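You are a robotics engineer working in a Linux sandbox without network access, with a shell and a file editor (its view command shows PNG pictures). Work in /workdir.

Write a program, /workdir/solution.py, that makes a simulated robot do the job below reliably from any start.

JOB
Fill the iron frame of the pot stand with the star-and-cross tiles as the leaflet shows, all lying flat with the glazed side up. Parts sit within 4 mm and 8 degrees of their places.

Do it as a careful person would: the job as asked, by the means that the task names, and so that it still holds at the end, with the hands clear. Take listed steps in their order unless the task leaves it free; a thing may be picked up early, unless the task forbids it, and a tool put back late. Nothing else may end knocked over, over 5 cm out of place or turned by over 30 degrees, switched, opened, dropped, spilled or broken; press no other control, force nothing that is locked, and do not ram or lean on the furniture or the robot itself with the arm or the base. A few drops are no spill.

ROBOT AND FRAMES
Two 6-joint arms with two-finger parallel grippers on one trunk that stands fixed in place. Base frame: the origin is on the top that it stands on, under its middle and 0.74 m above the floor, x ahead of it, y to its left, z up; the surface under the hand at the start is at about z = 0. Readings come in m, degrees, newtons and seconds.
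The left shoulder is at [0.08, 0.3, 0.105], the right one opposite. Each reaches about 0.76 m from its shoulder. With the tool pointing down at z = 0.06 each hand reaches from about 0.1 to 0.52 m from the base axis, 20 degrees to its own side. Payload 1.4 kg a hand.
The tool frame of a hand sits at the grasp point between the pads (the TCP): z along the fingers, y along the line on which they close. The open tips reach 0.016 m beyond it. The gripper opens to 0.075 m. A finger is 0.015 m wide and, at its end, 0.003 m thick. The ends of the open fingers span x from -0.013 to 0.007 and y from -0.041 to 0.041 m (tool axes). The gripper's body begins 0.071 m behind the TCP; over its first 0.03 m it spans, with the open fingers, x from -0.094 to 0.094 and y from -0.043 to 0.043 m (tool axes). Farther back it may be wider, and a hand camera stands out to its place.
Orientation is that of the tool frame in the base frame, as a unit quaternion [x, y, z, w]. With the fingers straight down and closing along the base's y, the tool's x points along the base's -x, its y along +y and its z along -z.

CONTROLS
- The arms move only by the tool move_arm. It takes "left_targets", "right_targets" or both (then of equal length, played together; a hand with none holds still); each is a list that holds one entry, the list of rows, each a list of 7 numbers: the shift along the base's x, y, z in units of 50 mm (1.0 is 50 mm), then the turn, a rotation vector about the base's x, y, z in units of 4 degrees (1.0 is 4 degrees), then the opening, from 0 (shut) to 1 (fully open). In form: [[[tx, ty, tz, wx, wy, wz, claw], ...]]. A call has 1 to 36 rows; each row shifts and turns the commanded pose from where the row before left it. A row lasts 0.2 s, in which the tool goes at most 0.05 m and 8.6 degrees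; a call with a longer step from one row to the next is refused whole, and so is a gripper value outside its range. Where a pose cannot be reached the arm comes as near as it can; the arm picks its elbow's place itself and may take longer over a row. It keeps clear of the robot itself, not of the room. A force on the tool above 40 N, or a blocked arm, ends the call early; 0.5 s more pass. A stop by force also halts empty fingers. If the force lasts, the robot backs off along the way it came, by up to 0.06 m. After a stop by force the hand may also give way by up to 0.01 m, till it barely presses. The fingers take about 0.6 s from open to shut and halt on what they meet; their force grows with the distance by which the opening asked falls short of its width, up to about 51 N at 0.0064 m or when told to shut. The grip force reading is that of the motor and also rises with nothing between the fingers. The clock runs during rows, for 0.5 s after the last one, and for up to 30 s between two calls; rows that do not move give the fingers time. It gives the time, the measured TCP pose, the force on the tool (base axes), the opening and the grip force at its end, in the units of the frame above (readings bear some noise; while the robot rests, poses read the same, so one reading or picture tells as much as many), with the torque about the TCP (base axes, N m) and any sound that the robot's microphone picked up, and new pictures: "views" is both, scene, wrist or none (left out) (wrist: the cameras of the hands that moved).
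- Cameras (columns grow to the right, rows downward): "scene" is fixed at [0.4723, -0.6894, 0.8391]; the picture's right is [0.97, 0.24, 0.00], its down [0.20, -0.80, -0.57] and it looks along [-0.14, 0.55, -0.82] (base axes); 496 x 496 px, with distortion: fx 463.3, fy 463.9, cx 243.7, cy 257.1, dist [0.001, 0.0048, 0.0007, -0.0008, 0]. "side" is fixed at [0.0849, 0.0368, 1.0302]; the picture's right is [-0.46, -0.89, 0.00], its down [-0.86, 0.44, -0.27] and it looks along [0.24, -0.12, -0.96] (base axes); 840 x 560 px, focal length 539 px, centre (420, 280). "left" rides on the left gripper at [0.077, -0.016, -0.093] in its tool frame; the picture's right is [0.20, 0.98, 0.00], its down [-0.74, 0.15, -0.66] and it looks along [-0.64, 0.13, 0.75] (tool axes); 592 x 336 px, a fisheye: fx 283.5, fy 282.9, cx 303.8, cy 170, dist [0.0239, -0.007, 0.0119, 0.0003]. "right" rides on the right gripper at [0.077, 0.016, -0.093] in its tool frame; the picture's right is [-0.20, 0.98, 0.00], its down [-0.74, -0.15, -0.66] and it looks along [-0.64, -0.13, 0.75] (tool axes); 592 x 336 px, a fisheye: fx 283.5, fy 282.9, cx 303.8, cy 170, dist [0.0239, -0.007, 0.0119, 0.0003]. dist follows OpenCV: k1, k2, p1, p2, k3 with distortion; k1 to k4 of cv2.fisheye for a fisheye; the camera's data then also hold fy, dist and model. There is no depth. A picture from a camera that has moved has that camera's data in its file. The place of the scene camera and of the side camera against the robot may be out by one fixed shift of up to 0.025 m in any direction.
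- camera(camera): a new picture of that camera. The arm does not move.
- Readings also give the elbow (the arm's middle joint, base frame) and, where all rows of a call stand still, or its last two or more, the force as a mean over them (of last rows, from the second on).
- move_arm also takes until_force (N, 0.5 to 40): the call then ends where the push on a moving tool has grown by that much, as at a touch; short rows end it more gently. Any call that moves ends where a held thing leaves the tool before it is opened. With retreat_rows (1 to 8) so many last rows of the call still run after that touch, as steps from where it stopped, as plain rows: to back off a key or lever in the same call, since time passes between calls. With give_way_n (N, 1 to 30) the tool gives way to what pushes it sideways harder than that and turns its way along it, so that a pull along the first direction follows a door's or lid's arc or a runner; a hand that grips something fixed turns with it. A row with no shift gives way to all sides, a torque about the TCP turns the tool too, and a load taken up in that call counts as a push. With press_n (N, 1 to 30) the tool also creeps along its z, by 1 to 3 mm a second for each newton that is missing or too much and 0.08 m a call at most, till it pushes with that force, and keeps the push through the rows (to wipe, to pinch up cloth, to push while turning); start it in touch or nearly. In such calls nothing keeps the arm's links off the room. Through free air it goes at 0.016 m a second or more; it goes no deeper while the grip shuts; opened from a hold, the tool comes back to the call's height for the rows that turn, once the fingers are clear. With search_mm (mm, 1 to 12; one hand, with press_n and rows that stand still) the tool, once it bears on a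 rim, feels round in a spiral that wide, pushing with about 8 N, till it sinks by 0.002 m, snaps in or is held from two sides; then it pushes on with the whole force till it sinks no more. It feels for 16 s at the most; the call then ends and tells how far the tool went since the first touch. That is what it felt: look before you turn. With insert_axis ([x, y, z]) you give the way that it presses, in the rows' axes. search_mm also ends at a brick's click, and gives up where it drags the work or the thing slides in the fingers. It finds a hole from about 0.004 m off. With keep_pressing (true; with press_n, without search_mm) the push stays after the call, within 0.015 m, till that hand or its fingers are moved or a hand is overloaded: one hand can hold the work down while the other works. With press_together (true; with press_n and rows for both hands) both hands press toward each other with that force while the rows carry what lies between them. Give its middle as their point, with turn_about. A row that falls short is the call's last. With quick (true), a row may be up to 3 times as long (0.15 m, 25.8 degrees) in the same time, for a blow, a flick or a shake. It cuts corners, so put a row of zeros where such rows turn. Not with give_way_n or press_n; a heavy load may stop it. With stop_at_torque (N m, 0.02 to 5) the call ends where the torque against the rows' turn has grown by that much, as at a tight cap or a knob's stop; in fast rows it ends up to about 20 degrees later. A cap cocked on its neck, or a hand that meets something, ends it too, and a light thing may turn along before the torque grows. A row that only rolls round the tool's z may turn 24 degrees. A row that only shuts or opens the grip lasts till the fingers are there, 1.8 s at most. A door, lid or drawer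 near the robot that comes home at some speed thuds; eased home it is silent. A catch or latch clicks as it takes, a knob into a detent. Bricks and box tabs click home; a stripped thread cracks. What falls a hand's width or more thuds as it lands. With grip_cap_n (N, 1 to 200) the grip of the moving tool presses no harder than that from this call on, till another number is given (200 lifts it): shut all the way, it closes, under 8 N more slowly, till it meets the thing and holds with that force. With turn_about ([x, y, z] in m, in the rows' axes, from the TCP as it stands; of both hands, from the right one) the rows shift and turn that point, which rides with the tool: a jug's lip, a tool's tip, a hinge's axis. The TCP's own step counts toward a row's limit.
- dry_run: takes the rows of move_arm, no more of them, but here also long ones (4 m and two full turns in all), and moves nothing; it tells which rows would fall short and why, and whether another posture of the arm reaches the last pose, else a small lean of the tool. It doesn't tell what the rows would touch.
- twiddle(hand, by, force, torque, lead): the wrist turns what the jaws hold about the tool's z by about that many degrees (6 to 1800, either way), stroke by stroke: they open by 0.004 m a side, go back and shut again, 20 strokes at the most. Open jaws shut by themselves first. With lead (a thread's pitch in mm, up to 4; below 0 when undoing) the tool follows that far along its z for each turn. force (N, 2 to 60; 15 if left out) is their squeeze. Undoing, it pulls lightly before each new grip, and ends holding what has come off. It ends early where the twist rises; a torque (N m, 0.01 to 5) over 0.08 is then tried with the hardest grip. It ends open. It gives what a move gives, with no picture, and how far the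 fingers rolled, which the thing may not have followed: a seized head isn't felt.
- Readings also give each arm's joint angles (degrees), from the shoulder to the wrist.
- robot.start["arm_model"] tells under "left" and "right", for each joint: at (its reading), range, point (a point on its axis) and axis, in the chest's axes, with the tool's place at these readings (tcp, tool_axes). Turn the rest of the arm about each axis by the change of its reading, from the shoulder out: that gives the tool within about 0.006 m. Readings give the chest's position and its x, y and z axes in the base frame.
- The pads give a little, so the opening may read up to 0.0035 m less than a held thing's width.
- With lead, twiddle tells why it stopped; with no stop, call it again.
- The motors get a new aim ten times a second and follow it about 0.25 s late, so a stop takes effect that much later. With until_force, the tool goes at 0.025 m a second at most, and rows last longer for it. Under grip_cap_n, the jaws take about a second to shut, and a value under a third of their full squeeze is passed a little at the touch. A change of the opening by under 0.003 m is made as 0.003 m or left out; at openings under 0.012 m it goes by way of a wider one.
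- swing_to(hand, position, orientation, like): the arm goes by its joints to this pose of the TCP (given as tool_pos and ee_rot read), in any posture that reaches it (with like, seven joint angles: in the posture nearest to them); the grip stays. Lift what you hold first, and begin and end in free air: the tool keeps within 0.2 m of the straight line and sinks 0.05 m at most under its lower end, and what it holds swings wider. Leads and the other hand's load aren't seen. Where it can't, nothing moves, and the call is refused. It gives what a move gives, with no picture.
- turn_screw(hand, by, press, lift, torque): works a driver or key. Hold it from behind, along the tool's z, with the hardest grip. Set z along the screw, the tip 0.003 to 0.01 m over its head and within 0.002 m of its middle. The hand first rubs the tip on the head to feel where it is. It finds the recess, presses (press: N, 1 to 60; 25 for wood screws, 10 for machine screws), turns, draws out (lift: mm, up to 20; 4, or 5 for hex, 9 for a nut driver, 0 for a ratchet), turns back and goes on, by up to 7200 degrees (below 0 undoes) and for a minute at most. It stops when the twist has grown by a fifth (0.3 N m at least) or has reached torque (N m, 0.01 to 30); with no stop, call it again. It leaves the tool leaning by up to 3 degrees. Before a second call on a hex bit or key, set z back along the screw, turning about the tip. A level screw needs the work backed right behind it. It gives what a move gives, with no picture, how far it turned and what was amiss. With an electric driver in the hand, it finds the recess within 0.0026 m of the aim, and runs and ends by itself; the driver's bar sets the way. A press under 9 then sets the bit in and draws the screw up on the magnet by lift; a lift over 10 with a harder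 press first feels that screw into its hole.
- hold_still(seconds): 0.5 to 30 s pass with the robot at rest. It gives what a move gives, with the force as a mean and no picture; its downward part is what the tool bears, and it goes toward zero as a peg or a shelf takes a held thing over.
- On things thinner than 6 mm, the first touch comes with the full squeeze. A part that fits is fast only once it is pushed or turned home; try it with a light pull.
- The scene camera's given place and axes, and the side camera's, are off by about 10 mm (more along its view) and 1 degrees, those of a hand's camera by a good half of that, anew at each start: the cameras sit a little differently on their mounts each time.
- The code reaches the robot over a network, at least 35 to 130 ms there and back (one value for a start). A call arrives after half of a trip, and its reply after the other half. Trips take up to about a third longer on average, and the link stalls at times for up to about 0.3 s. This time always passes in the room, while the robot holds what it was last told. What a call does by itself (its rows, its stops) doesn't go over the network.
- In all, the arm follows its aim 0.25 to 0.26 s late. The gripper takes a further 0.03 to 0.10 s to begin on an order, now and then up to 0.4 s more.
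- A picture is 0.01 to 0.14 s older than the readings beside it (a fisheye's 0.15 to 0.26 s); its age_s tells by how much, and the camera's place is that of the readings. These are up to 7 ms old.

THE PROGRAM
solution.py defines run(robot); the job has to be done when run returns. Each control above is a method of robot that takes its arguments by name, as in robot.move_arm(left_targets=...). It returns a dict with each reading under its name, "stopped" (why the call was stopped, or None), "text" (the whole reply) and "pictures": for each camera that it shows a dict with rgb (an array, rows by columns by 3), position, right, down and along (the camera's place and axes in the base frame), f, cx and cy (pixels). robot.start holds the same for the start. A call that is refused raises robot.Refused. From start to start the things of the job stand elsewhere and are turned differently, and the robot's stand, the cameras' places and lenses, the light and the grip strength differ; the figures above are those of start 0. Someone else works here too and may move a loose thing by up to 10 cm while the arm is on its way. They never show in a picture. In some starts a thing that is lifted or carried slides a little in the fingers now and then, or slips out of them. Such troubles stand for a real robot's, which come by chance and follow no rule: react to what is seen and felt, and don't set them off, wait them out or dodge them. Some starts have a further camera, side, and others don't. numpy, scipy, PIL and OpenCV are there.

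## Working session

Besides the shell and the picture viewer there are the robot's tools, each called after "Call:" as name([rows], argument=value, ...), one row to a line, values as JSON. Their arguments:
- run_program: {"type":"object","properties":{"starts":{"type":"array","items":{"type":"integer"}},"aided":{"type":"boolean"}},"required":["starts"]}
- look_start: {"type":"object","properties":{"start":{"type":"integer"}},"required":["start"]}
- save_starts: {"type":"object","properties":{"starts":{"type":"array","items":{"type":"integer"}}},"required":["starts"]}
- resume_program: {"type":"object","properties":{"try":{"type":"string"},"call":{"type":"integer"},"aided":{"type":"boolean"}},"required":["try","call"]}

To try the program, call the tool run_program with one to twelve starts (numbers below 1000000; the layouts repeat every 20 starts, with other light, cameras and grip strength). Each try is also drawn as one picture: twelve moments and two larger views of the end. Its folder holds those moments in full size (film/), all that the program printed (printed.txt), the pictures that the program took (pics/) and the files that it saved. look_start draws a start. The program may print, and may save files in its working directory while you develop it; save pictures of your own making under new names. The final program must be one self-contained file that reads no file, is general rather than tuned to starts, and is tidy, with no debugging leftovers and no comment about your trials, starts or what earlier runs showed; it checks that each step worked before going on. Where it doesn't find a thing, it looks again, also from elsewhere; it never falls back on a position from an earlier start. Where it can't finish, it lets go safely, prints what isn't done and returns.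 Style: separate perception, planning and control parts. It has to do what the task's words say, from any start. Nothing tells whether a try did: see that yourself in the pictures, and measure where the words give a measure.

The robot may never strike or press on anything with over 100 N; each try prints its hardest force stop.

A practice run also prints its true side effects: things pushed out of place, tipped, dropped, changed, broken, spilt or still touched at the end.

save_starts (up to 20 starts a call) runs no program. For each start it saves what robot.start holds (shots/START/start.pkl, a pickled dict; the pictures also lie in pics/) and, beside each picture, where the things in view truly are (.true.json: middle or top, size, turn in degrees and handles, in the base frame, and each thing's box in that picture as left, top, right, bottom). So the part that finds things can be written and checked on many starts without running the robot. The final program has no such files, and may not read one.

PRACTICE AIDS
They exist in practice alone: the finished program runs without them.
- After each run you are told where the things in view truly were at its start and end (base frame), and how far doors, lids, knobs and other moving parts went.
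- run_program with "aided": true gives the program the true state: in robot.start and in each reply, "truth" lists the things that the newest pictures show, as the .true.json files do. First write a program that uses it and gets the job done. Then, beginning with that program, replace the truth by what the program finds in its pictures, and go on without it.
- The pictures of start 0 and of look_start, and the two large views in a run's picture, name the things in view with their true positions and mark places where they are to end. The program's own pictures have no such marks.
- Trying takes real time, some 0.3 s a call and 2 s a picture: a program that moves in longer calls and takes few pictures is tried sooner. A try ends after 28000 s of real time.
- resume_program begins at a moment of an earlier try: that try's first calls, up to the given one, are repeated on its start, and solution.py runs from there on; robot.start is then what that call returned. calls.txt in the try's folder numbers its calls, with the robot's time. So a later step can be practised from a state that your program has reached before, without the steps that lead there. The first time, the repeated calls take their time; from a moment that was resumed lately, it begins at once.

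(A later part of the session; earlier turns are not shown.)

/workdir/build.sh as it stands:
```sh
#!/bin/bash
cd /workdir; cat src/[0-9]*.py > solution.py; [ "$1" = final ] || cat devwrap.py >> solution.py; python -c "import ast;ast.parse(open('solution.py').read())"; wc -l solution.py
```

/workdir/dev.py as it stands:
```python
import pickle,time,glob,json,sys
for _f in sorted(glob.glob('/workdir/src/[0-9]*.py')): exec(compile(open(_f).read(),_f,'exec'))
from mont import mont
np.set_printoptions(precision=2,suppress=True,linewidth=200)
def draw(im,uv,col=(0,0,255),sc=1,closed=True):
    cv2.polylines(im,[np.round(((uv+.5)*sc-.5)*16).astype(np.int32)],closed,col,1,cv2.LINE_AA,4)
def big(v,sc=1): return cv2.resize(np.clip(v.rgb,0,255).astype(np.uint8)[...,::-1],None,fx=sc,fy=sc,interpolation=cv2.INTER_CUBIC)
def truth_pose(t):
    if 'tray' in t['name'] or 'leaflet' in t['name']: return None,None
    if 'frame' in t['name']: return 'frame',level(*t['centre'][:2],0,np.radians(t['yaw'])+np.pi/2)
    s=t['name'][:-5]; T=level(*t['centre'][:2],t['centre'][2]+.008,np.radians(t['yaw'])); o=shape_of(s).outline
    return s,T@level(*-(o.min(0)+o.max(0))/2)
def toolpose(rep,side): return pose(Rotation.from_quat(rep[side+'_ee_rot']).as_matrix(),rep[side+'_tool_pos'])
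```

```bash
cd /workdir && cat src/5_job.py
```

```text
# =============================================================================
# Control: the job
# =============================================================================

LOOSE_AIM = spread(1.0, 1.0, 1.2, 1.5, 1.5, 1.0)
FINE_AIM = spread(0.35, 0.35, 0.7, 1.2, 1.2, 0.4)
CRUISE = LAID_TOP + LIFT + TIP - BITE       # the TCP's least height on the way
LOOK_HEIGHT = 0.125
ROOM = 0.9 * MM             # the room wanted all round a tile before it is brought to its place
SHOVES = 5                  # the most pushes to make room for one tile
MOST_CORRECTIONS = 6
MOST_SETBACKS = 30
# Viewpoints of the right hand as (distance, heading in degrees) from its shoulder; the left mirrors them.
VIEWPOINTS = ((0.30, -38), (0.23, 14), (0.33, 20), (0.21, -42), (0.40, -24), (0.31, -14), (0.32, 48),
              (0.21, 55), (0.41, 42), (0.41, 10), (0.41, -48), (0.29, -66), (0.40, 66))
LEFT_SURVEY = (2, 6, 7, 8, 1, 9)


class Setback(Exception):
    """A step did not work out; the job looks again and plans anew."""


class Impasse(Exception):
    """There is no way to go on."""


class Job:
    def __init__(self, robot):
        self.right, self.left = self.hands = Hand(robot, 'right'), Hand(robot, 'left')
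        self.scene = Scene()
        self.hand = self.left           # the one at work
        self.move = None                # the plan for the tile in hand
        self.wanted_room, self.shoves_left = ROOM, SHOVES
        self.frame_lost = False
        self.last_loss = np.array([0.35, -0.2, 0.0])

    # ---- moving about ----

    def viewpoint(self, hand, distance, degrees):
        heading = degrees * DEG * (1 if hand is self.right else -1)
        x, y = hand.chain.base[:2] + distance * np.array([np.cos(heading), np.sin(heading)])
        return downward(x, y, LOOK_HEIGHT, heading, max(0, distance - 0.33) * 140 * DEG)

    def viewpoint_on(self, hand, point, short_by=0.01):
        x, y = point[:2] - hand.chain.base[:2]
        degrees = np.arctan2(y, x) / DEG * (1 if hand is self.right else -1)
        return self.viewpoint(hand, np.clip(np.hypot(x, y) - short_by, 0.18, 0.41), np.clip(degrees, -70, 70))

    def go(self, T, claw=None):
        """Rises first if need be, crosses over and comes down on T."""
        hand = self.hand
        for _ in range(3):
            if hand.tool[2, 3] < CRUISE - 8 * MM:
                hand.travel(raised(hand.tool, CRUISE - hand.tool[2, 3]), step=10 * MM)
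        if hand.tool[2, 3] < CRUISE - 12 * MM:
            raise Interrupted('the hand does not rise')
        over = [raised(T, CRUISE - T[2, 3])] if T[2, 3] < CRUISE - 4 * MM else []
        hand.travel(*over, T, claw=None if hand.held else claw)

    def park(self):
        self.go(self.viewpoint(self.hand, 0.28, -30))

    def use(self, hand):
        """Changes hands, sending the other out of the way."""
        if hand is not self.hand:
            self.park()
            self.hand = hand

    # ---- looking round ----

    def calibrate(self, viewpoints):
        """Finds how the camera sits on the hand, from a picture of its fingers before a bright ground."""
        hand, best = self.hand, 0.0
        for point in viewpoints:
            self.go(self.viewpoint(hand, *point), FULL_OPENING)
            hand.wait(1, views='wrist')
            mount, share = fit_mount(hand.reply['pictures'][hand.side], hand.side, hand.opening)
            if share > best:
                hand.mount, best = mount, share
            if best > 0.85:
                break
        hand.calibrated = True

    def survey(self, hand):
        """A hand calibrates its camera and looks over its side of the table."""
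        scene, sorts = self.scene, list(LEAFLET)
        viewpoints = VIEWPOINTS if hand is self.right else [VIEWPOINTS[k] for k in LEFT_SURVEY]
        self.use(hand)
        self.calibrate(viewpoints[:4])
        for point in viewpoints:
            self.go(self.viewpoint(hand, *point))
            scene.discover(hand, on_trays=True)
            if hand is self.left and not any(map(scene.lacks, sorts[2:])):
                break
            if scene.frame is not None and not any(map(scene.lacks, sorts[:2])):
                break

    def search(self, near, sort=None):
        """Looks for a missing tile or else the frame, first close to where it was, then everywhere."""
        hands = [self.hand] if self.hand.held else self.hands
        looks = [(hand, self.viewpoint(hand, *point)) for hand in hands for point in VIEWPOINTS]
        looks += [(hand, self.viewpoint_on(hand, near, short_by)) for hand in hands
                  for short_by in ((0.01, 0.07, -0.04) if sort else (0.06, 0.12))]
        looks.sort(key=lambda look: norm(look[1][:2, 3] - near[:2]) + 0.08 * (look[0] is not self.hand))
        for hand, T in looks:
            self.use(hand)
            self.go(T, FULL_OPENING)
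            seen = self.scene.discover(hand, wanted=sort)
            if not self.scene.lacks(sort) if sort else 'frame' in seen:
                return True
        return False

    def see(self, tile):
        """Looks at a loose tile that lies under the hand; forgets it if it is not there."""
        if tile not in self.scene.observe(self.hand, tile):
            self.forget(tile)

    def forget(self, tile):
        self.last_loss = self.scene.middle_of(tile)
        self.scene.tiles.remove(tile)
        raise Setback(f'the {tile.sort} tile is not where it was')

    def see_frame(self, focus=None):
        """Looks at the frame under the hand, which is known by its border or by the tiles in it."""
        seen = self.scene.observe(self.hand, focus)
        if 'frame' not in seen and sum(tile in seen for tile in self.scene.laid()) < 2:
            self.frame_lost = True
            raise Setback('the frame is not where it was')
        return seen

    def by_readiness(self):
        return sorted(self.hands, key=lambda hand: hand is not self.hand)

    # ---- picking up ----

    def fetch(self, sort):
        """Chooses the next tile of a sort and picks it up."""
        scene = self.scene
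        if scene.lacks(sort):
            self.search(self.last_loss, sort)
        if not scene.open_places(sort):
            return
        if not scene.loose(sort):
            raise Impasse(f'a {sort} tile is nowhere to be seen')
        move = best_assignment(self.hands, scene, sort)
        if move.cost > DETOUR + 0.5:
            middle = scene.middle_of(move.tile)
            self.use(min(self.hands, key=lambda hand: (pick_costs(hand, scene, move.tile).min(),
                                                       norm(middle - hand.chain.base))))
            self.go(self.viewpoint_on(self.hand, middle), FULL_OPENING)
            self.see(move.tile)
            move = self.plan_relay(move.tile, move.place, move)
        self.use(move.hand)
        grasp = move.tile.T @ move.pick_turn @ move.grip.tool
        try:
            self.pick(move)
        except (Setback, Interrupted):
            scene.failed_grasps.append(grasp)
            raise

    def pick(self, move):
        hand, tile, grip, scene = move.hand, move.tile, move.grip, self.scene

        def goal(height=0.0, standoff=0.0):
            return tile.T @ move.pick_turn @ level(*standoff * grip.outward[:2], height) @ grip.tool

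        def arrive(height, standoff, aim, enough):
            for _ in range(4):
                hand.settle(goal(height, standoff), aim, 3)
                self.see(tile)
                if np.all(np.abs(hand.miss(goal(height, standoff))[0]) < enough):
                    return
            raise Setback(f'the fingers do not get to the {tile.sort} tile')

        self.go(raised(goal(), LIFT), FULL_OPENING)
        self.see(tile)
        gap, standoff = approach(scene, tile, tile.T @ move.pick_turn, grip)
        hover = grip.bite + 6 * MM
        hand.travel(goal(hover, standoff), step=10 * MM)
        arrive(hover, standoff, LOOSE_AIM, spread(*[0.4 * gap / MM] * 2, 3, 3, 3, 3))
        hand.wait(2, claw=grip.width + 2 * gap)
        if gap < 6 * MM:
            hand.settle(goal(grip.bite + MM, standoff), 0.6 * LOOSE_AIM, 4)
        hand.travel(goal(1.5 * MM, standoff), step=4 * MM)
        hand.settle(goal(0, standoff), 1.5 * LOOSE_AIM, 3)
        if hand.miss(goal(0, standoff))[0][2] < -3.5 * MM:
            raise Setback(f'the fingers do not get down beside the {tile.sort} tile')
        arrive(0, 0, 0.7 * LOOSE_AIM, spread(1.8, 1.8, 1.8, 3, 3, 3))
        load = grip.squared(inv(hand.tool) @ tile.T @ move.pick_turn)
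        hand.wait(4, claw=0)
        if abs(hand.opening - grip.width) > 5 * MM:
            self.let_go(grip)
            raise Setback(f'the fingers did not close on the {tile.sort} tile as planned')
        scene.tiles.remove(tile)
        hand.held, hand.grip, hand.load, hand.taken = tile, grip, load, load
        self.move = move
        hand.travel(raised(hand.tool, LIFT), step=10 * MM)
        scene.observe(hand)

    def let_go(self, grip):
        """Opens the fingers a little and draws them straight up."""
        hand = self.hand
        hand.relax()
        hand.held = None
        hand.wait(2, claw=grip.width + 8 * MM)
        hand.travel(raised(hand.tool, max(CRUISE - hand.tool[2, 3], 15 * MM)), step=6 * MM)
        hand.wait(2, claw=FULL_OPENING)

    # ---- putting down ----

    def tool_for(self, T, height=0.0):
        """The tool pose that brings the held tile to a height above pose T."""
        return raised(T, height) @ inv(self.hand.load)

    def deliver(self):
        """Lays the held tile if a place is within reach, and otherwise sets it down."""
        hand, move, scene = self.hand, self.move, self.scene
        move.attempts += 1
        if move.spot is None and move.attempts <= 2:
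            costs = [(easiest_turn(hand, scene, scene.frame @ place)[1] + 3 * (place is not move.place), k)
                     for k, place in enumerate(scene.open_places(move.tile.sort))]
            cost, k = min(costs, default=(np.inf, 0))
            if np.isfinite(cost):
                return self.lay(scene.open_places(move.tile.sort)[k])
        if move.spot is None or move.attempts > 1:
            move.spot = self.plan_relay(move.tile, move.place).spot
        self.set_down(move.spot)

    def plan_relay(self, tile, place, direct=None):
        """Looks for bare ground at which to grip the tile anew, unless the direct move is better."""
        hand, scene = self.hand, self.scene
        moves = [direct] if direct else []
        for looks, k in enumerate((6, 7, 8, 2, 0) if hand is self.left else (0, 3, 6, 7, 5), 1):
            self.go(self.viewpoint(hand, *VIEWPOINTS[k]), FULL_OPENING)
            scene.observe(hand)
            view = hand.view()
            if hand.held:
                scene.track_held(hand, view)
            spots, spare_room = scene.free_spots(view, tile.shape.radius + 6 * MM)
            if len(spots):
                moves.append(relay_move(hand, self.hands, scene, tile, place, spots, spare_room))
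            if any(move.cost < DETOUR + 1.5 * looks for move in moves if move is not direct or looks > 1):
                break
        if not any(np.isfinite(move.cost) for move in moves):
            raise Impasse(f'there is no way to move the {tile.sort} tile')
        return min(moves, key=lambda move: move.cost)

    def set_down(self, spot):
        """Rests the held tile at a free spot, to be picked up in another way."""
        hand, tile = self.hand, self.hand.held
        spot = spot @ easiest_turn(hand, self.scene, spot)[0]
        self.go(self.tool_for(spot, LIFT))
        self.scene.observe(hand)
        hand.travel(self.tool_for(spot, 3 * MM), step=8 * MM)
        hand.travel(self.tool_for(spot, -FRAME_FLOOR - MM), step=2.5 * MM)
        rest = hand.tool @ hand.load
        tile.T, tile.on_tray, tile.flat = levelled(rest, rest[2, 3]), False, True
        self.scene.tiles.append(tile)
        self.let_go(hand.grip)
        self.see(tile)

    def lay(self, place):
        """Lines the held tile up over its place, lowers it in, pushes it home and lets go."""
        hand, tile, scene = self.hand, self.hand.held, self.scene
        shape = tile.shape
        spin = easiest_turn(hand, scene, scene.frame @ place)[0]
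        by_wall = shape.name in ('corner', 'edge')
        aim = LOOSE_AIM if by_wall else FINE_AIM
        above = THICKNESS + 2.5 * MM

        def goal(local, height):
            return self.tool_for(scene.frame @ local @ spin, height)

        def line_up():
            hand.travel(goal(entry_pose(scene, shape, place)[0], above + 2 * MM), step=5 * MM)
            for _ in range(6):
                hand.settle(goal(entry_pose(scene, shape, place)[0], above), aim, 4)
                self.see_frame()
                entry, room = entry_pose(scene, shape, place)
                if np.all(np.abs(hand.miss(goal(entry, above))[0]) < 1.7 * aim):
                    break
            return entry

        def enters(entry):
            for height in THICKNESS + np.array([0.7, -1.2, -3.5]) * MM:
                hand.settle(goal(entry, height), aim, 3)
            self.see_frame()
            foot = apply(inv(scene.frame) @ hand.tool @ hand.load, shape.middle)[2] - THICKNESS
            return foot < LAID_TOP - 1.8 * MM

        self.go(goal(entry_pose(scene, shape, place)[0], LIFT))
        self.see_frame()
        for _ in range(3):
            entry = line_up()
            if enters(entry):
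                break
            scene.disturb(shape, place)
        else:
            self.wanted_room += 0.4 * MM
            raise Setback(f'the {tile.sort} tile does not go into its place')
        end = level(*2 * MM * home_direction(shape, place)) @ place if by_wall else entry
        seat = release_height(hand, scene, end @ spin)
        hand.travel(goal(entry, seat + MM), step=2 * MM)
        hand.settle(goal(entry, seat + 0.5 * MM), LOOSE_AIM, 2)
        if by_wall:
            hand.travel(goal(end, seat + 0.5 * MM), step=1.5 * MM)
            hand.settle(goal(end, seat + 0.5 * MM), 0.6 * LOOSE_AIM, 2)
        tile.place, tile.flat, tile.corrections = place, True, 0
        tile.T = levelled(inv(scene.frame) @ hand.tool @ hand.load, LAID_TOP)
        scene.tiles.append(tile)
        scene.disturb(shape, tile.T)
        self.wanted_room, self.shoves_left = ROOM, SHOVES
        self.let_go(hand.grip)
        self.see_frame(tile)

    # ---- checking and correcting ----

    def amiss(self):
        """Laid tiles that call for a correction; one that has had some is judged more mildly."""
        done = not any(map(self.scene.open_places, LEAFLET))
        return [tile for tile in self.scene.laid() if tile.corrections < MOST_CORRECTIONS and not (
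            tile.flat and lies_at(tile.shape, tile.T, tile.place, 1.25 if done or tile.corrections > 1 else 1))]

    def look_over(self, tile):
        """Looks closely at a laid tile, from other sides too if need be; forgets it if it is gone."""
        for hand, T in lookouts(self.by_readiness(), self.scene, tile.shape, tile.T)[:3]:
            self.use(hand)
            self.go(T, FULL_OPENING)
            if tile in self.see_frame(tile):
                tile.doubt = SURE
                return
        self.forget(tile)

    def correct(self, tile):
        """Pushes a tile home or presses it down; takes it up again if it is too far out for that."""
        self.look_over(tile)
        if tile not in self.amiss():
            return
        scene = self.scene
        tile.corrections += 1
        shift, angle = misplacement(tile.shape, tile.T, tile.place)
        top = apply(tile.T, tile.shape.face)[:, 2].max() - LAID_TOP
        if top > THICKNESS - 2 * MM or norm(shift[:2]) > 15 * MM or abs(angle) > 25 * DEG or (
                top > 5 * MM and tile.corrections > 2):
            tile.T, tile.place, tile.on_tray = scene.pose_of(tile), None, False
            return
        if tile.flat or norm(shift[:2]) > 4 * MM:
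            # A tile that is shut in is reached by way of the stars next to it.
            stars = [other for _, other in scene.around(tile.shape, tile.T) if other.shape.name == 'star']
            for pushed in [tile] + stars:
                if self.shove(best_shove(self.by_readiness(), scene, pushed)):
                    return
        self.tamp(tile)

    def make_room(self, sort):
        """Pushes aside a tile that narrows an open place of this sort. Returns whether there was one."""
        scene, shape = self.scene, shape_of(sort)
        for place in scene.open_places(sort):
            if any(tile.doubt > MM for _, tile in scene.around(shape, place)):
                for hand, T in lookouts(self.by_readiness(), scene, shape, place)[:1]:
                    self.use(hand)
                    self.go(T, FULL_OPENING)
                    self.see_frame()
            if self.shoves_left and entry_pose(scene, shape, place)[1] < self.wanted_room:
                for gap, tile in scene.around(shape, place):
                    if gap < self.wanted_room + 0.2 * MM and self.shove(
                            best_shove(self.by_readiness(), scene, tile, place)):
                        self.shoves_left -= 1
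                        return True
        return False

    def shove(self, shove):
        """Lowers the shut fingers beside a laid tile and pushes it along, if there is a way to."""
        if shove is None:
            return False
        hand, tile, scene = shove.hand, shove.tile, self.scene

        def start(height=0.0):
            return raised(scene.frame @ levelled(tile.T, LAID_TOP) @ shove.start, height)

        self.use(hand)
        self.go(start(LIFT), 0)
        self.see_frame(tile)
        hand.travel(start(PROBE_DEPTH + 5 * MM), step=8 * MM)
        self.see_frame(tile)
        hand.settle(start(PROBE_DEPTH + 3 * MM), LOOSE_AIM, 4)
        hand.travel(start(), step=3 * MM)
        hand.settle(start(), 1.5 * LOOSE_AIM, 2)
        scene.disturb(tile.shape, tile.T)
        if hand.miss(start())[0][2] < -4.5 * MM:
            raise Setback(f'the fingers do not get down beside the {tile.sort} tile')
        end = scene.frame @ shove.goal @ shove.touch
        hand.travel(end, step=1.5 * MM)
        hand.settle(end, 0.7 * LOOSE_AIM, 2)
        hand.travel(start(), step=3 * MM)
        tile.T = level(*tile.place[:3, 3], yaw_of(shove.goal))
        self.go(raised(hand.tool, LIFT), FULL_OPENING)
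        self.see_frame(tile)
        return True

    def tamp(self, tile):
        """Presses on a tile's highest part with the shut fingers, and draws it toward its place."""
        hand, scene = self.hand, self.scene
        face = tile.shape.face[depth_in(tile.shape.outline, tile.shape.face[:, :2]) > 3.5 * MM]
        face = apply(scene.pose_of(tile), face)
        point = face[(face[:, 2] - 0.03 * norm(face - scene.middle_of(tile), axis=1)).argmax()]
        T = pose(hand.tool[:3, :3], point) @ level(z=-TIP)
        shift = scene.frame[:3, :3] @ misplacement(tile.shape, tile.T, tile.place)[0]
        hand.travel(raised(T, 8 * MM), claw=0, step=8 * MM)
        hand.settle(raised(T, 5 * MM), LOOSE_AIM, 3)
        scene.disturb(tile.shape, tile.T)
        pressed = raised(T, LAID_TOP - point[2] - 3 * MM)
        hand.travel(pressed, level(*-shift[:2]) @ pressed, step=2 * MM)
        self.look_over(tile)

    def inspect(self):
        """Looks at the finished work from above, and closely at each tile that this leaves in doubt."""
        self.use(min(self.hands, key=lambda hand: norm(self.scene.frame[:2, 3] - hand.chain.base[:2])))
        unseen = self.scene.laid()
        for short_by in (0.06, 0.0):
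            self.go(self.viewpoint_on(self.hand, self.scene.frame[:3, 3], short_by), FULL_OPENING)
            seen = self.scene.observe(self.hand, most_laid=len(self.scene.tiles))
            unseen = [tile for tile in unseen if tile not in seen or seen[tile].seen < 0.7]
        for tile in unseen:
            self.look_over(tile)
        return not self.amiss()

    # ---- the whole ----

    def advance(self):
        """Takes the next step. Returns whether the job is done."""
        scene = self.scene
        sorts = [sort for sort in LEAFLET if scene.open_places(sort)]
        waiting = [hand for hand in (self.left, self.right) if not hand.calibrated]
        unsure = [tile for tile in scene.laid() if tile.doubt > JOSTLED]
        if waiting:
            self.survey(waiting[0])
        elif scene.frame is None or self.frame_lost:
            if not self.search(self.last_loss if scene.frame is None else scene.frame[:3, 3]):
                raise Impasse('the frame is nowhere to be seen')
            self.frame_lost = False
        elif self.hand.held:
            self.deliver()
        elif unsure:
            self.look_over(unsure[0])
        elif self.amiss():
            self.correct(self.amiss()[0])
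        elif sorts:
            if not self.make_room(sorts[0]):
                self.fetch(sorts[0])
        else:
            return self.inspect()
        return False

    def regroup(self):
        """After a setback, finds out whether the fingers still hold their tile."""
        hand, tile = self.hand, self.hand.held
        hand.held = None
        with suppress(Interrupted):
            hand.wait(3)
        if tile and hand.opening >= EMPTY:
            hand.held = tile
        elif tile:
            self.last_loss = apply(hand.tool @ hand.load, tile.shape.middle)

    def withdraw(self):
        """Lowers whatever is still held, lets go and takes the hand clear."""
        hand = self.hand
        if hand.held:
            with suppress(Interrupted):
                hand.travel(raised(hand.tool, THICKNESS - (hand.tool @ hand.load)[2, 3]), step=3 * MM)
            with suppress(Interrupted):
                self.let_go(hand.grip)
        with suppress(Interrupted):
            self.park()

    def run(self):
        done, setbacks = False, 0
        try:
            for _ in range(200):
                try:
                    done = self.advance()
                except (Setback, Interrupted, self.hand.robot.Refused) as trouble:
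                    print(f'Setback: {trouble}.')
                    setbacks += 1
                    self.regroup()
                if done or setbacks > MOST_SETBACKS:
                    break
        except Impasse as reason:
            print(f'Cannot go on: {reason}.')
        self.withdraw()
        good = [tile.sort for tile in self.scene.laid() if tile.flat and lies_at(tile.shape, tile.T, tile.place, 1.4)]
        for sort, sort_places in LEAFLET.items():
            if good.count(sort) < len(sort_places):
                print(f'Not done: {len(sort_places) - good.count(sort)} of {len(sort_places)} {sort} tiles.')
        if done and len(good) == sum(map(len, LEAFLET.values())):
            print('All tiles lie flat in their places.')


def run(robot):
    Job(robot).run()
```

```bash
cd /workdir && ./build.sh && python -m pyflakes solution.py 2>/dev/null; cat rep.py ev.py; ls; grep -n "over_tile\|recognised_frame" src/*.py
```

```text
2066 solution.py
from ev import *
def report(p):
    st,log,ev=load(p); out=[]
    last=None
    for kw,r in log:
        if r.get('truth') and any('frame' in t['name'] for t in r['truth']) and (last is None or sum('tile' in t['name'] for t in r['truth'])>=14 or sum('tile' in t['name'] for t in last)<14): last=r['truth']
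    s=''
    if last:
        tr=[(truth_pose(t),t) for t in last]; F=[T for (k,T),t in tr if k=='frame'][0]; F=F@level(yaw=-round(yaw_of(F)/(np.pi/2))*np.pi/2); e=[]
        for (k,T),t in tr:
            if k in LEAFLET:
                m=min((misplacement(shape_of(k),inv(F)@T,pl) for pl in LEAFLET[k]),key=lambda m:norm(m[0])); e.append((norm(m[0])*1e3,abs(m[1])*57.3,t['tilt']))
        e=np.array(e); s='ok%d worst %s'%(((e<(4,8,3)).all(1)).sum(),e.max(0).round(1)) if len(e) else ''
    # rooms at the last look before each let_go
    rooms=[]; tries=[]; n=0; slips=[]; prev=None
    for e in ev:
        if e[2]=='obs':
            o=e[3]; n+=1
            if o['load'] is not None and prev is not None:
                d=untwist(inv(prev)@o['load'])
                if norm(d[:3])>.002 or norm(d[3:])>.05: slips.append('%d:%s(%.0fmm,%.0f)'%(e[0],short(o['held']),norm(d[:3])*1e3,norm(d[3:])*57))
            prev=o['load']
        elif e[2]=='call' and e[3]=='lay': n=0
        elif e[2]=='call' and e[3]=='let_go' and o.get('room') is not None and o['held']: rooms.append('%.1f/%d'%(o['room']*1e3,n))
    calls=[e[3] for e in ev if e[2]=='call']
    print(p[5:],'%ds'%log[-1][1]['time'],len(log),s,{k:calls.count(k) for k in ('search','set_down','correct','tamp','shove') if k in calls},'slips',slips)
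    if '-r' in sys.argv: print('    ',' '.join(rooms))
    for l in open(p+'/printed.txt').read().splitlines():
        if 'calls' not in l and 'All tiles' not in l: print('    ',l[:160])
for a in sys.argv[1:]:
    if a[0]!='-':
        for p in sorted(glob.glob('runs/%s*'%a)): report(p)
from dev import *
def load(path):
    st,log,ev=pickle.load(open(path+'/log.pkl','rb')); return st,log,ev
def pic(log,i):
    side,p=list(log[i][1]['pictures'].items())[0]; return side,dict(p,rgb=cv2.imdecode(p['rgb'],1))
def overlay(log,e,sc=1):
    o=e[3]; side,p=pic(log,e[0]-1); v=View(p,o['tool']@o['mount']); im=big(v,sc)
    for s,T,pl,fl,seen in o['tiles']:
        if norm(T[:3,3]-v.camera[:3,3])<.4: draw(im,v.pixels(T,at_height(shape_of(s).outline)),(0,255,0) if seen else (0,0,255),sc)
    if o['held']: draw(im,v.pixels(o['tool']@o['load'],at_height(shape_of(o['held']).outline)),(255,0,255) if any(s[4] for s in o['seen']) else (0,0,255),sc)
    if o['frame'] is not None: draw(im,v.pixels(o['frame'],at_height(along_border(np.array([[1,1],[-1,1],[-1,-1],[1,-1]])*FRAME_OUTER,12),FRAME_RIM)),(0,255,0) if any(s[0]=='frame' for s in o['seen']) else (0,0,255),sc)
    cv2.putText(im,str(e[0]),(4,16),0,.55,(0,0,255),2); return im
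def short(s): return s if s=='frame' else s[0]+s.split()[1][:2]
def show(path,a=0,b=1e9,settle=False):
    st,log,ev=load(path)
    for e in ev:
        if not a<=e[0]<=b: continue
        if e[2]=='call': print(e[0],'%.0fs'%e[1],'==',*e[3:])
        elif e[2]=='settle':
            if settle: print(e[0],'   settle',e[3],(e[4]*[1e3,1e3,1e3,57,57,57]).round(1))
        else:
            o=e[3]; print(e[0],' ',o['caller'],o['side'][0],(o['tool'][:3,3]*1e3).round(1),'err',(o['error']*[1e3,57,57]).round(1),' '.join('%s%s%.2f/%.1f'%(short(s[0]),'*'*s[4],s[2],s[3]) for s in o['seen']),
              '' if o['load'] is None else 'load %s w%.1f'%((o['load'][:3,3]*1e3).round(1),log[e[0]-1][1][o['side']+'_gripper_width']*1e3))
    for i,(kw,r) in enumerate(log):
        if r['stopped'] and a<=i<=b: print(i+1,'stopped',r['stopped'])
def sheet(path,idx,cols=3,sc=1,raw=False):
    st,log,ev=load(path); ims=[(big(View(pic(log,e[0]-1)[1],np.eye(4)),sc) if raw else overlay(log,e,sc))[:int(290*sc)] for e in ev if e[2]=='obs' and e[0] in idx]; cv2.imwrite('v/a.png',mont(ims,cols))
if __name__=='__main__':
    p='runs/'+sys.argv[1]
    if sys.argv[2:3]==['pic']: sheet(p,[int(x) for x in sys.argv[3].split(',')],*[int(x) for x in sys.argv[4:]])
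    else: show(p,*[int(x) for x in sys.argv[2:]])
an1.py
an2.py
build.sh
dev.py
devwrap.py
ev.py
exp
fing.py
fing2.py
mont.py
pics
rep.py
runs
shots
solution.py
src
src_bak1
src_bak2
start0
sub.py
t1.py
t10.py
t11.py
t12.py
t13.py
t14.py
t15.py
t16.py
t17.py
t18.py
t19.py
t2.py
t20.py
t21.py
t22.py
t23.py
t24.py
t25.py
t3.py
t4.py
t5.py
t6.py
t7.py
t8.py
t9.py
tab.py
v
```

Call:
run_program(starts=[0,9,10], aided=true)

```text
start 0: the program ran to its end; ended at 1370 s after 677 calls; force stops 0; side effects: none; picture: runs/010_start0/film.png
truly, at the start (base frame, m): iron tile frame middle [0.412, -0.163, 0.009], turned -106.0 degrees; teal edge tile middle [0.264, -0.394, 0.014], turned -96.0 degrees; yellow corner tile middle [0.331, -0.52, 0.014], turned -98.0 degrees; cream star tile middle [0.458, 0.184, 0.014], turned -91.0 degrees; teal edge tile middle [0.333, -0.394, 0.014], turned -89.0 degrees; yellow corner tile middle [0.404, -0.517, 0.014], turned -83.0 degrees; yellow corner tile middle [0.469, -0.522, 0.014], turned -92.0 degrees; teal edge tile middle [0.402, -0.398, 0.014], turned -94.0 degrees; blue star tile middle [0.461, 0.044, 0.014], turned -84.0 degrees; blue star tile middle [0.282, 0.18, 0.014], turned -98.0 degrees; teal edge tile middle [0.471, -0.398, 0.014], turned -87.0 degrees; cream star tile middle [0.285, 0.04, 0.014], turned -77.0 degrees; yellow corner tile middle [0.266, -0.515, 0.014], turned -88.0 degrees; teal cross tile middle [0.372, 0.112, 0.014], turned -84.0 degrees; star tile tray middle [0.372, 0.112, 0.007], turned -89.0 degrees; edge tile tray middle [0.364, -0.446, 0.007], turned -92.0 degrees
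truly, at the end (base frame, m): iron tile frame middle [0.412, -0.163, 0.009], turned -106.0 degrees; teal edge tile middle [0.264, -0.394, 0.014], turned -96.0 degrees; yellow corner tile middle [0.374, -0.098, 0.015], turned -107.0 degrees; cream star tile middle [0.458, 0.184, 0.014], turned -91.0 degrees; teal edge tile middle [0.333, -0.394, 0.014], turned -89.0 degrees; yellow corner tile middle [0.482, -0.135, 0.028], turned 164.0 degrees; yellow corner tile middle [0.482, -0.125, 0.024], turned -106.0 degrees; teal edge tile middle [0.402, -0.398, 0.014], turned -94.0 degrees; blue star tile middle [0.461, 0.044, 0.014], turned -84.0 degrees; blue star tile middle [0.282, 0.18, 0.014], turned -98.0 degrees; teal edge tile middle [0.471, -0.398, 0.014], turned -87.0 degrees; cream star tile middle [0.285, 0.04, 0.014], turned -77.0 degrees; yellow corner tile middle [0.345, -0.199, 0.015], turned -17.0 degrees; teal cross tile middle [0.372, 0.112, 0.014], turned -84.0 degrees; edge tile tray middle [0.364, -0.446, 0.007], turned -92.0 degrees; star tile tray middle [0.372, 0.112, 0.007], turned -89.0 degrees
275 Setback: the yellow corner tile is not where it was.
290 Setback: the yellow corner tile is not where it was.
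313 Setback: the yellow corner tile is not where it was.
386 Setback: the yellow corner tile is not where it was.
410 Setback: the yellow corner tile is not where it was.
424 Setback: the yellow corner tile is not where it was.
431 Setback: the yellow corner tile is not where it was.
458 Setback: the yellow corner tile is not where it was.
473 Setback: the yellow corner tile is not where it was.
496 Setback: the yellow corner tile is not where it was.
551 Setback: the fingers do not get to the yellow corner tile.
668 Setback: the yellow corner tile is not where it was.
675 Setback: the yellow corner tile is not where it was.
677 Not done: 2 of 4 yellow corner tiles.
677 Not done: 4 of 4 teal edge tiles.
677 Not done: 2 of 2 blue star tiles.
677 Not done: 2 of 2 cream star tiles.
677 Not done: 1 of 1 teal cross tiles.
677 calls 677 time 1370.1

start 9: the program ran to its end; ended at 1910 s after 1297 calls; force stops 0; side effects: none; picture: runs/010_start9/film.png
truly, at the start (base frame, m): iron tile frame middle [0.42, -0.263, 0.009], turned -90.0 degrees; teal edge tile middle [0.273, -0.451, 0.014], turned -94.0 degrees; yellow corner tile middle [0.344, -0.574, 0.014], turned -96.0 degrees; cream star tile middle [0.439, 0.096, 0.014], turned -100.0 degrees; teal edge tile middle [0.342, -0.449, 0.014], turned -87.0 degrees; yellow corner tile middle [0.416, -0.57, 0.014], turned -81.0 degrees; yellow corner tile middle [0.482, -0.573, 0.014], turned -90.0 degrees; teal edge tile middle [0.411, -0.451, 0.014], turned -92.0 degrees; blue star tile middle [0.419, -0.043, 0.014], turned -93.0 degrees; blue star tile middle [0.264, 0.121, 0.014], turned -107.0 degrees; teal edge tile middle [0.48, -0.448, 0.014], turned -85.0 degrees; cream star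 tile middle [0.245, -0.018, 0.014], turned -86.0 degrees; yellow corner tile middle [0.279, -0.571, 0.014], turned -86.0 degrees; teal cross tile middle [0.342, 0.039, 0.014], turned -93.0 degrees; edge tile tray middle [0.375, -0.5, 0.007], turned -90.0 degrees; star tile tray middle [0.342, 0.039, 0.007], turned -98.0 degrees
truly, at the end (base frame, m): iron tile frame middle [0.42, -0.263, 0.009], turned -90.0 degrees; teal edge tile middle [0.421, -0.318, 0.015], turned 1.0 degrees; yellow corner tile middle [0.474, -0.208, 0.015], turned 180.0 degrees; cream star tile middle [0.152, -0.617, 0.008], turned 179.0 degrees; teal edge tile middle [0.475, -0.264, 0.015], turned 90.0 degrees; yellow corner tile middle [0.365, -0.319, 0.015], turned 0.0 degrees; yellow corner tile middle [0.364, -0.208, 0.015], turned -90.0 degrees; teal edge tile middle [0.42, -0.208, 0.015], turned -180.0 degrees; blue star tile middle [0.455, -0.299, 0.015], turned -134.0 degrees; blue star tile middle [0.384, -0.226, 0.015], turned 92.0 degrees; teal edge tile middle [0.365, -0.263, 0.015], turned -90.0 degrees; cream star tile middle [0.456, -0.226, 0.015], turned 1.0 degrees; yellow corner tile middle [0.474, -0.318, 0.015], turned 90.0 degrees; teal cross tile middle [0.342, 0.039, 0.014], turned -93.0 degrees; edge tile tray middle [0.375, -0.5, 0.007], turned -90.0 degrees; star tile tray middle [0.342, 0.039, 0.007], turned -98.0 degrees
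855 Setback: the cream star tile does not go into its place.
931 Setback: the cream star tile does not go into its place.
971 Setback: the fingers do not get down beside the blue star tile.
1004 Setback: the fingers do not get down beside the blue star tile.
1036 Setback: the fingers do not get down beside the blue star tile.
1066 Setback: the fingers do not get down beside the blue star tile.
1094 Setback: the fingers do not get down beside the blue star tile.
1126 Setback: the fingers do not get down beside the blue star tile.
1163 Setback: the fingers do not get down beside the blue star tile.
1195 Setback: the fingers do not get down beside the blue star tile.
1227 Setback: the fingers do not get down beside the blue star tile.
1260 Setback: the fingers do not get down beside the blue star tile.
1294 Setback: the fingers do not get down beside the blue star tile.
1297 Not done: 1 of 4 teal edge tiles.
1297 Not done: 1 of 2 blue star tiles.
1297 Not done: 1 of 2 cream star tiles.
1297 Not done: 1 of 1 teal cross tiles.
1297 calls 1297 time 1910.2

start 10: the program ran to its end; ended at 1147 s after 789 calls; force stops 0; side effects: none; picture: runs/010_start10/film.png
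truly, at the start (base frame, m): iron tile frame middle [0.416, -0.144, 0.009], turned -78.0 degrees; teal edge tile middle [0.266, -0.349, 0.014], turned -100.0 degrees; yellow corner tile middle [0.324, -0.479, 0.014], turned -102.0 degrees; cream star tile middle [0.411, 0.212, 0.014], turned -85.0 degrees; teal edge tile middle [0.335, -0.354, 0.014], turned -93.0 degrees; yellow corner tile middle [0.397, -0.481, 0.014], turned -87.0 degrees; yellow corner tile middle [0.461, -0.491, 0.014], turned -96.0 degrees; teal edge tile middle [0.403, -0.362, 0.014], turned -98.0 degrees; blue star tile middle [0.43, 0.073, 0.014], turned -78.0 degrees; blue star tile middle [0.237, 0.189, 0.014], turned -92.0 degrees; teal edge tile middle [0.472, -0.367, 0.014], turned -91.0 degrees; cream star tile middle [0.255, 0.05, 0.014], turned -71.0 degrees; yellow corner tile middle [0.26, -0.469, 0.014], turned -92.0 degrees; teal cross tile middle [0.333, 0.131, 0.014], turned -78.0 degrees; star tile tray middle [0.333, 0.131, 0.007], turned -83.0 degrees; edge tile tray middle [0.363, -0.408, 0.007], turned -96.0 degrees
truly, at the end (base frame, m): iron tile frame middle [0.416, -0.144, 0.009], turned -78.0 degrees; teal edge tile middle [0.362, -0.153, 0.015], turned -78.0 degrees; yellow corner tile middle [0.374, -0.209, 0.015], turned 12.0 degrees; cream star tile middle [0.445, -0.1, 0.015], turned 56.0 degrees; teal edge tile middle [0.403, -0.09, 0.015], turned -169.0 degrees; yellow corner tile middle [0.35, -0.1, 0.015], turned -78.0 degrees; yellow corner tile middle [0.479, -0.187, 0.015], turned 101.0 degrees; teal edge tile middle [0.427, -0.197, 0.015], turned 12.0 degrees; blue star tile middle [0.372, -0.115, 0.015], turned -79.0 degrees; blue star tile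 middle [0.458, -0.173, 0.015], turned -124.0 degrees; teal edge tile middle [0.47, -0.133, 0.015], turned 102.0 degrees; cream star tile middle [0.387, -0.187, 0.015], turned 57.0 degrees; yellow corner tile middle [0.459, -0.078, 0.015], turned -168.0 degrees; teal cross tile middle [0.416, -0.143, 0.015], turned -79.0 degrees; edge tile tray middle [0.363, -0.408, 0.007], turned -96.0 degrees; star tile tray middle [0.333, 0.131, 0.007], turned -83.0 degrees
789 All tiles lie flat in their places.
789 calls 789 time 1147.1
```

```bash
cd /workdir && python rep.py 010 -r | cut -c1-260 | grep -v "Setback\|Not done" ; python ev.py 010_start0 190 330 | cut -c1-200
```

```text
010_start0 1370s 677 ok2 worst [321.9  90.   90. ] {'search': 10, 'set_down': 1, 'correct': 5, 'shove': 2} slips ['217:yco(18mm,16)', '349:yco(8mm,13)', '353:yco(23mm,6)', '601:yco(10mm,12)', '611:yco(5mm,5)', '616:yco(6mm,20)', '621:yco(9mm,11)', '626:yco(6mm
     4.0/3 4.0/3 4.0/3 4.0/15 4.0/8 4.0/5 4.0/8
010_start10 1147s 789 ok13 worst [2.5 1.  0. ] {'set_down': 1, 'correct': 4, 'shove': 15} slips []
     4.0/3 4.0/3 4.0/4 4.0/3 3.6/3 3.6/3 4.0/4 3.6/4 1.2/4 1.6/3 0.6/4 1.1/13 1.1/6 1.1/3
010_start9 1910s 1297 ok11 worst [393.7   3.    0. ] {'set_down': 2, 'correct': 6, 'tamp': 2, 'shove': 45} slips []
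     4.0/3 4.0/3 4.0/6 4.0/3 4.0/3 4.0/4 3.6/3 3.9/3 4.0/4 1.1/4 1.0/8 0.6/5 1.3/21 1.4/15
191 327s == let_go 
196   see r [  68.  -584.9   63.5] err [ 0.2 -0.7  2.5] yco0.96/1.0 
196 334s == pick  right yellow corner lean8 cost1.9
198   see r [  76.7 -584.5   57.2] err [-1.  -0.2  2.7] yco0.93/1.0 
201   see r [  77.7 -583.3   41. ] err [-1.  -0.3  2.8] yco0.92/1.0 
208   see r [  74.3 -583.6   27. ] err [-1.6 -1.2  2.6] yco0.78/0.7 
211   pick r [  74.  -582.8   57.2] err [-1.6 -1.2  2.6]  load [-23.3   5.3  11.9] w8.4
211 356s == lay 
214   see_frame r [469.2 -99.7  61.1] err [-1.6 -0.8  2.7] frame0.88/0.6 yco0.94/1.0 bst0.93/0.6 load [-23.3   5.3  11.9] w8.4
217   see_frame r [ 470.9 -107.5   48.7] err [-1.9 -0.6  2.7] frame0.86/0.5 yco0.94/1.0 yco*0.97/0.5 load [-13.2  19.7  11.7] w8.4
222   see_frame r [ 465.6 -116.5   32.2] err [-2.4 -0.6  2.7] frame0.92/0.4 yco0.93/1.0 load [-13.2  19.7  11.7] w8.4
227   see_frame r [ 467.7 -119.2   32.4] err [-3.1 -0.5  2.6] frame0.91/0.4 yco0.84/1.0 load [-13.2  19.7  11.7] w8.4
232   see_frame r [ 467.5 -121.9   33. ] err [-3.6 -0.5  2.7] frame0.90/0.4 yco0.92/1.0 load [-13.2  19.7  11.7] w8.4
237   see_frame r [ 467.5 -122.    33.1] err [-3.8 -0.5  2.7] frame0.88/0.4 yco0.90/1.0 load [-13.2  19.7  11.7] w8.4
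242   see_frame r [ 467.6 -122.2   33.5] err [-3.8 -0.5  2.7] frame0.91/0.4 yco0.91/1.0 load [-13.2  19.7  11.7] w8.4
252   see_frame r [ 466.8 -123.5   33.1] err [-3.5 -0.5  2.7] frame0.88/0.4 yco0.89/1.0 load [-13.2  19.7  11.7] w8.4
258 416s == let_go 
263   see_frame r [ 468.1 -123.4   58.4] err [-3.9 -0.5  2.6] frame0.89/0.5 yco0.88/1.0 yco0.95/1.0 
263 422s == correct yellow corner
263 422s == look_over yellow corner
265   see_frame r [ 468.  -122.7   66.5] err [-0.5 -0.8  2.5] frame0.96/0.6 yco0.91/1.0 yco0.93/1.0 
265 424s == pick  right yellow corner lean8 cost1.9
267   see r [ 467.3 -124.9   60.9] err [-0.3 -0.9  2.5] frame0.96/0.6 yco0.93/1.0 yco0.95/1.0 yco0.91/1.0 
270   see r [ 466.8 -125.5   44.2] err [-0.7 -0.7  2.5] frame0.93/0.5 yco0.92/0.9 yco0.93/1.0 yco0.91/1.0 
275   see r [ 469.3 -127.5   32.2] err [-0.7 -0.6  2.6] frame0.96/0.4 yco0.90/1.0 yco0.93/0.8 
275 435s == PRINT Setback: the yellow corner tile is not where it was.
275 435s == regroup 
276 436s == search  
279   search r [ 442.1 -151.4  121.2] err [-0.8 -0.8  2.2] frame0.93/0.6 ted0.96/1.0 yco0.95/1.0 
279 441s == pick  right yellow corner lean24 cost2.4
281   see r [ 468.3 -127.    57.5] err [-3.1 -0.4  2.3] frame0.91/0.5 yco0.92/1.0 yco0.91/0.6 yco0.90/1.0 
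284   see r [ 462.7 -120.5   44.6] err [-3.3 -0.5  2.3] frame0.84/0.4 yco0.86/1.0 yco0.94/0.3 yco0.86/1.0 
290   see r [ 465.9 -122.9   31. ] err [-3.9 -0.8  2.6] frame0.67/0.4 yco0.74/1.0 
290 457s == PRINT Setback: the yellow corner tile is not where it was.
290 457s == regroup 
291 459s == search  
294   search r [ 440.8 -146.2  127.7] err [-0.7 -1.2  2.2] frame0.93/0.6 ted0.96/1.0 yco0.95/1.0 
296   see r [ 442.5 -150.9  124.6] err [-0.4 -1.   2.1] frame0.93/0.6 yco0.92/1.0 yco0.95/1.0 
296 468s == plan_relay yellow corner   right yellow corner lean8 cost3.4
298   plan_relay r [ 293.7 -485.   125. ] err [-0.6  0.1  1.1] ted0.97/1.0 ted0.96/1.0 
301   plan_relay r [ 215.5 -439.8  127.7] err [0.9 0.3 1.6] ted0.97/1.0 ted0.97/1.0 
302 480s == pick  right yellow corner lean8 cost3.4
304   see r [ 468.3 -126.4   60.6] err [-0.3 -0.6  2.4] frame0.96/0.6 yco0.94/1.0 yco0.95/1.0 yco0.90/1.0 
307   see r [ 466.1 -123.2   44.2] err [-1.5 -0.7  2.5] frame0.94/0.5 yco0.90/0.9 yco0.94/1.0 yco0.91/1.0 
313   see r [ 467.5 -124.4   31.1] err [-0.9 -0.7  2.5] frame0.94/0.4 yco0.89/1.0 yco0.94/0.8 
313 499s == PRINT Setback: the yellow corner tile is not where it was.
313 499s == regroup 
314 500s == search  
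317   search r [ 441.2 -150.7  122.8] err [-0.7 -1.1  2.2] frame0.93/0.6 ted0.96/1.0 yco0.95/1.0 
319   see r [ 442.  -150.6  126.8] err [-1.5 -0.9  2.2] frame0.93/0.6 yco0.91/1.0 yco0.94/1.0 
319 509s == plan_relay yellow corner   right yellow corner lean8 cost3.2
321   plan_relay r [ 293.6 -484.3  125.1] err [-1.3  0.5  1.3] ted0.98/0.9 ted0.96/1.0 
324   plan_relay r [ 215.6 -441.3  128.3] err [0.9 0.4 1.8] ted0.97/1.0 ted0.97/1.0 
325 522s == pick  right yellow corner lean8 cost3.2
327   see r [ 479.  -152.6   64.1] err [-0.1 -0.6  1.9] frame0.84/0.6 yco0.92/1.0 yco0.94/1.0 
330   see r [ 478.2 -154.4   46.8] err [-0.3 -0.5  2. ] frame0.82/0.6 yco0.94/1.0 yco0.91/1.0 
```

```bash
cd /workdir && python ev.py 010_start0 pic 201,208,211,214,217,222,263,265,275 3 1
```

```text
(no output)
```

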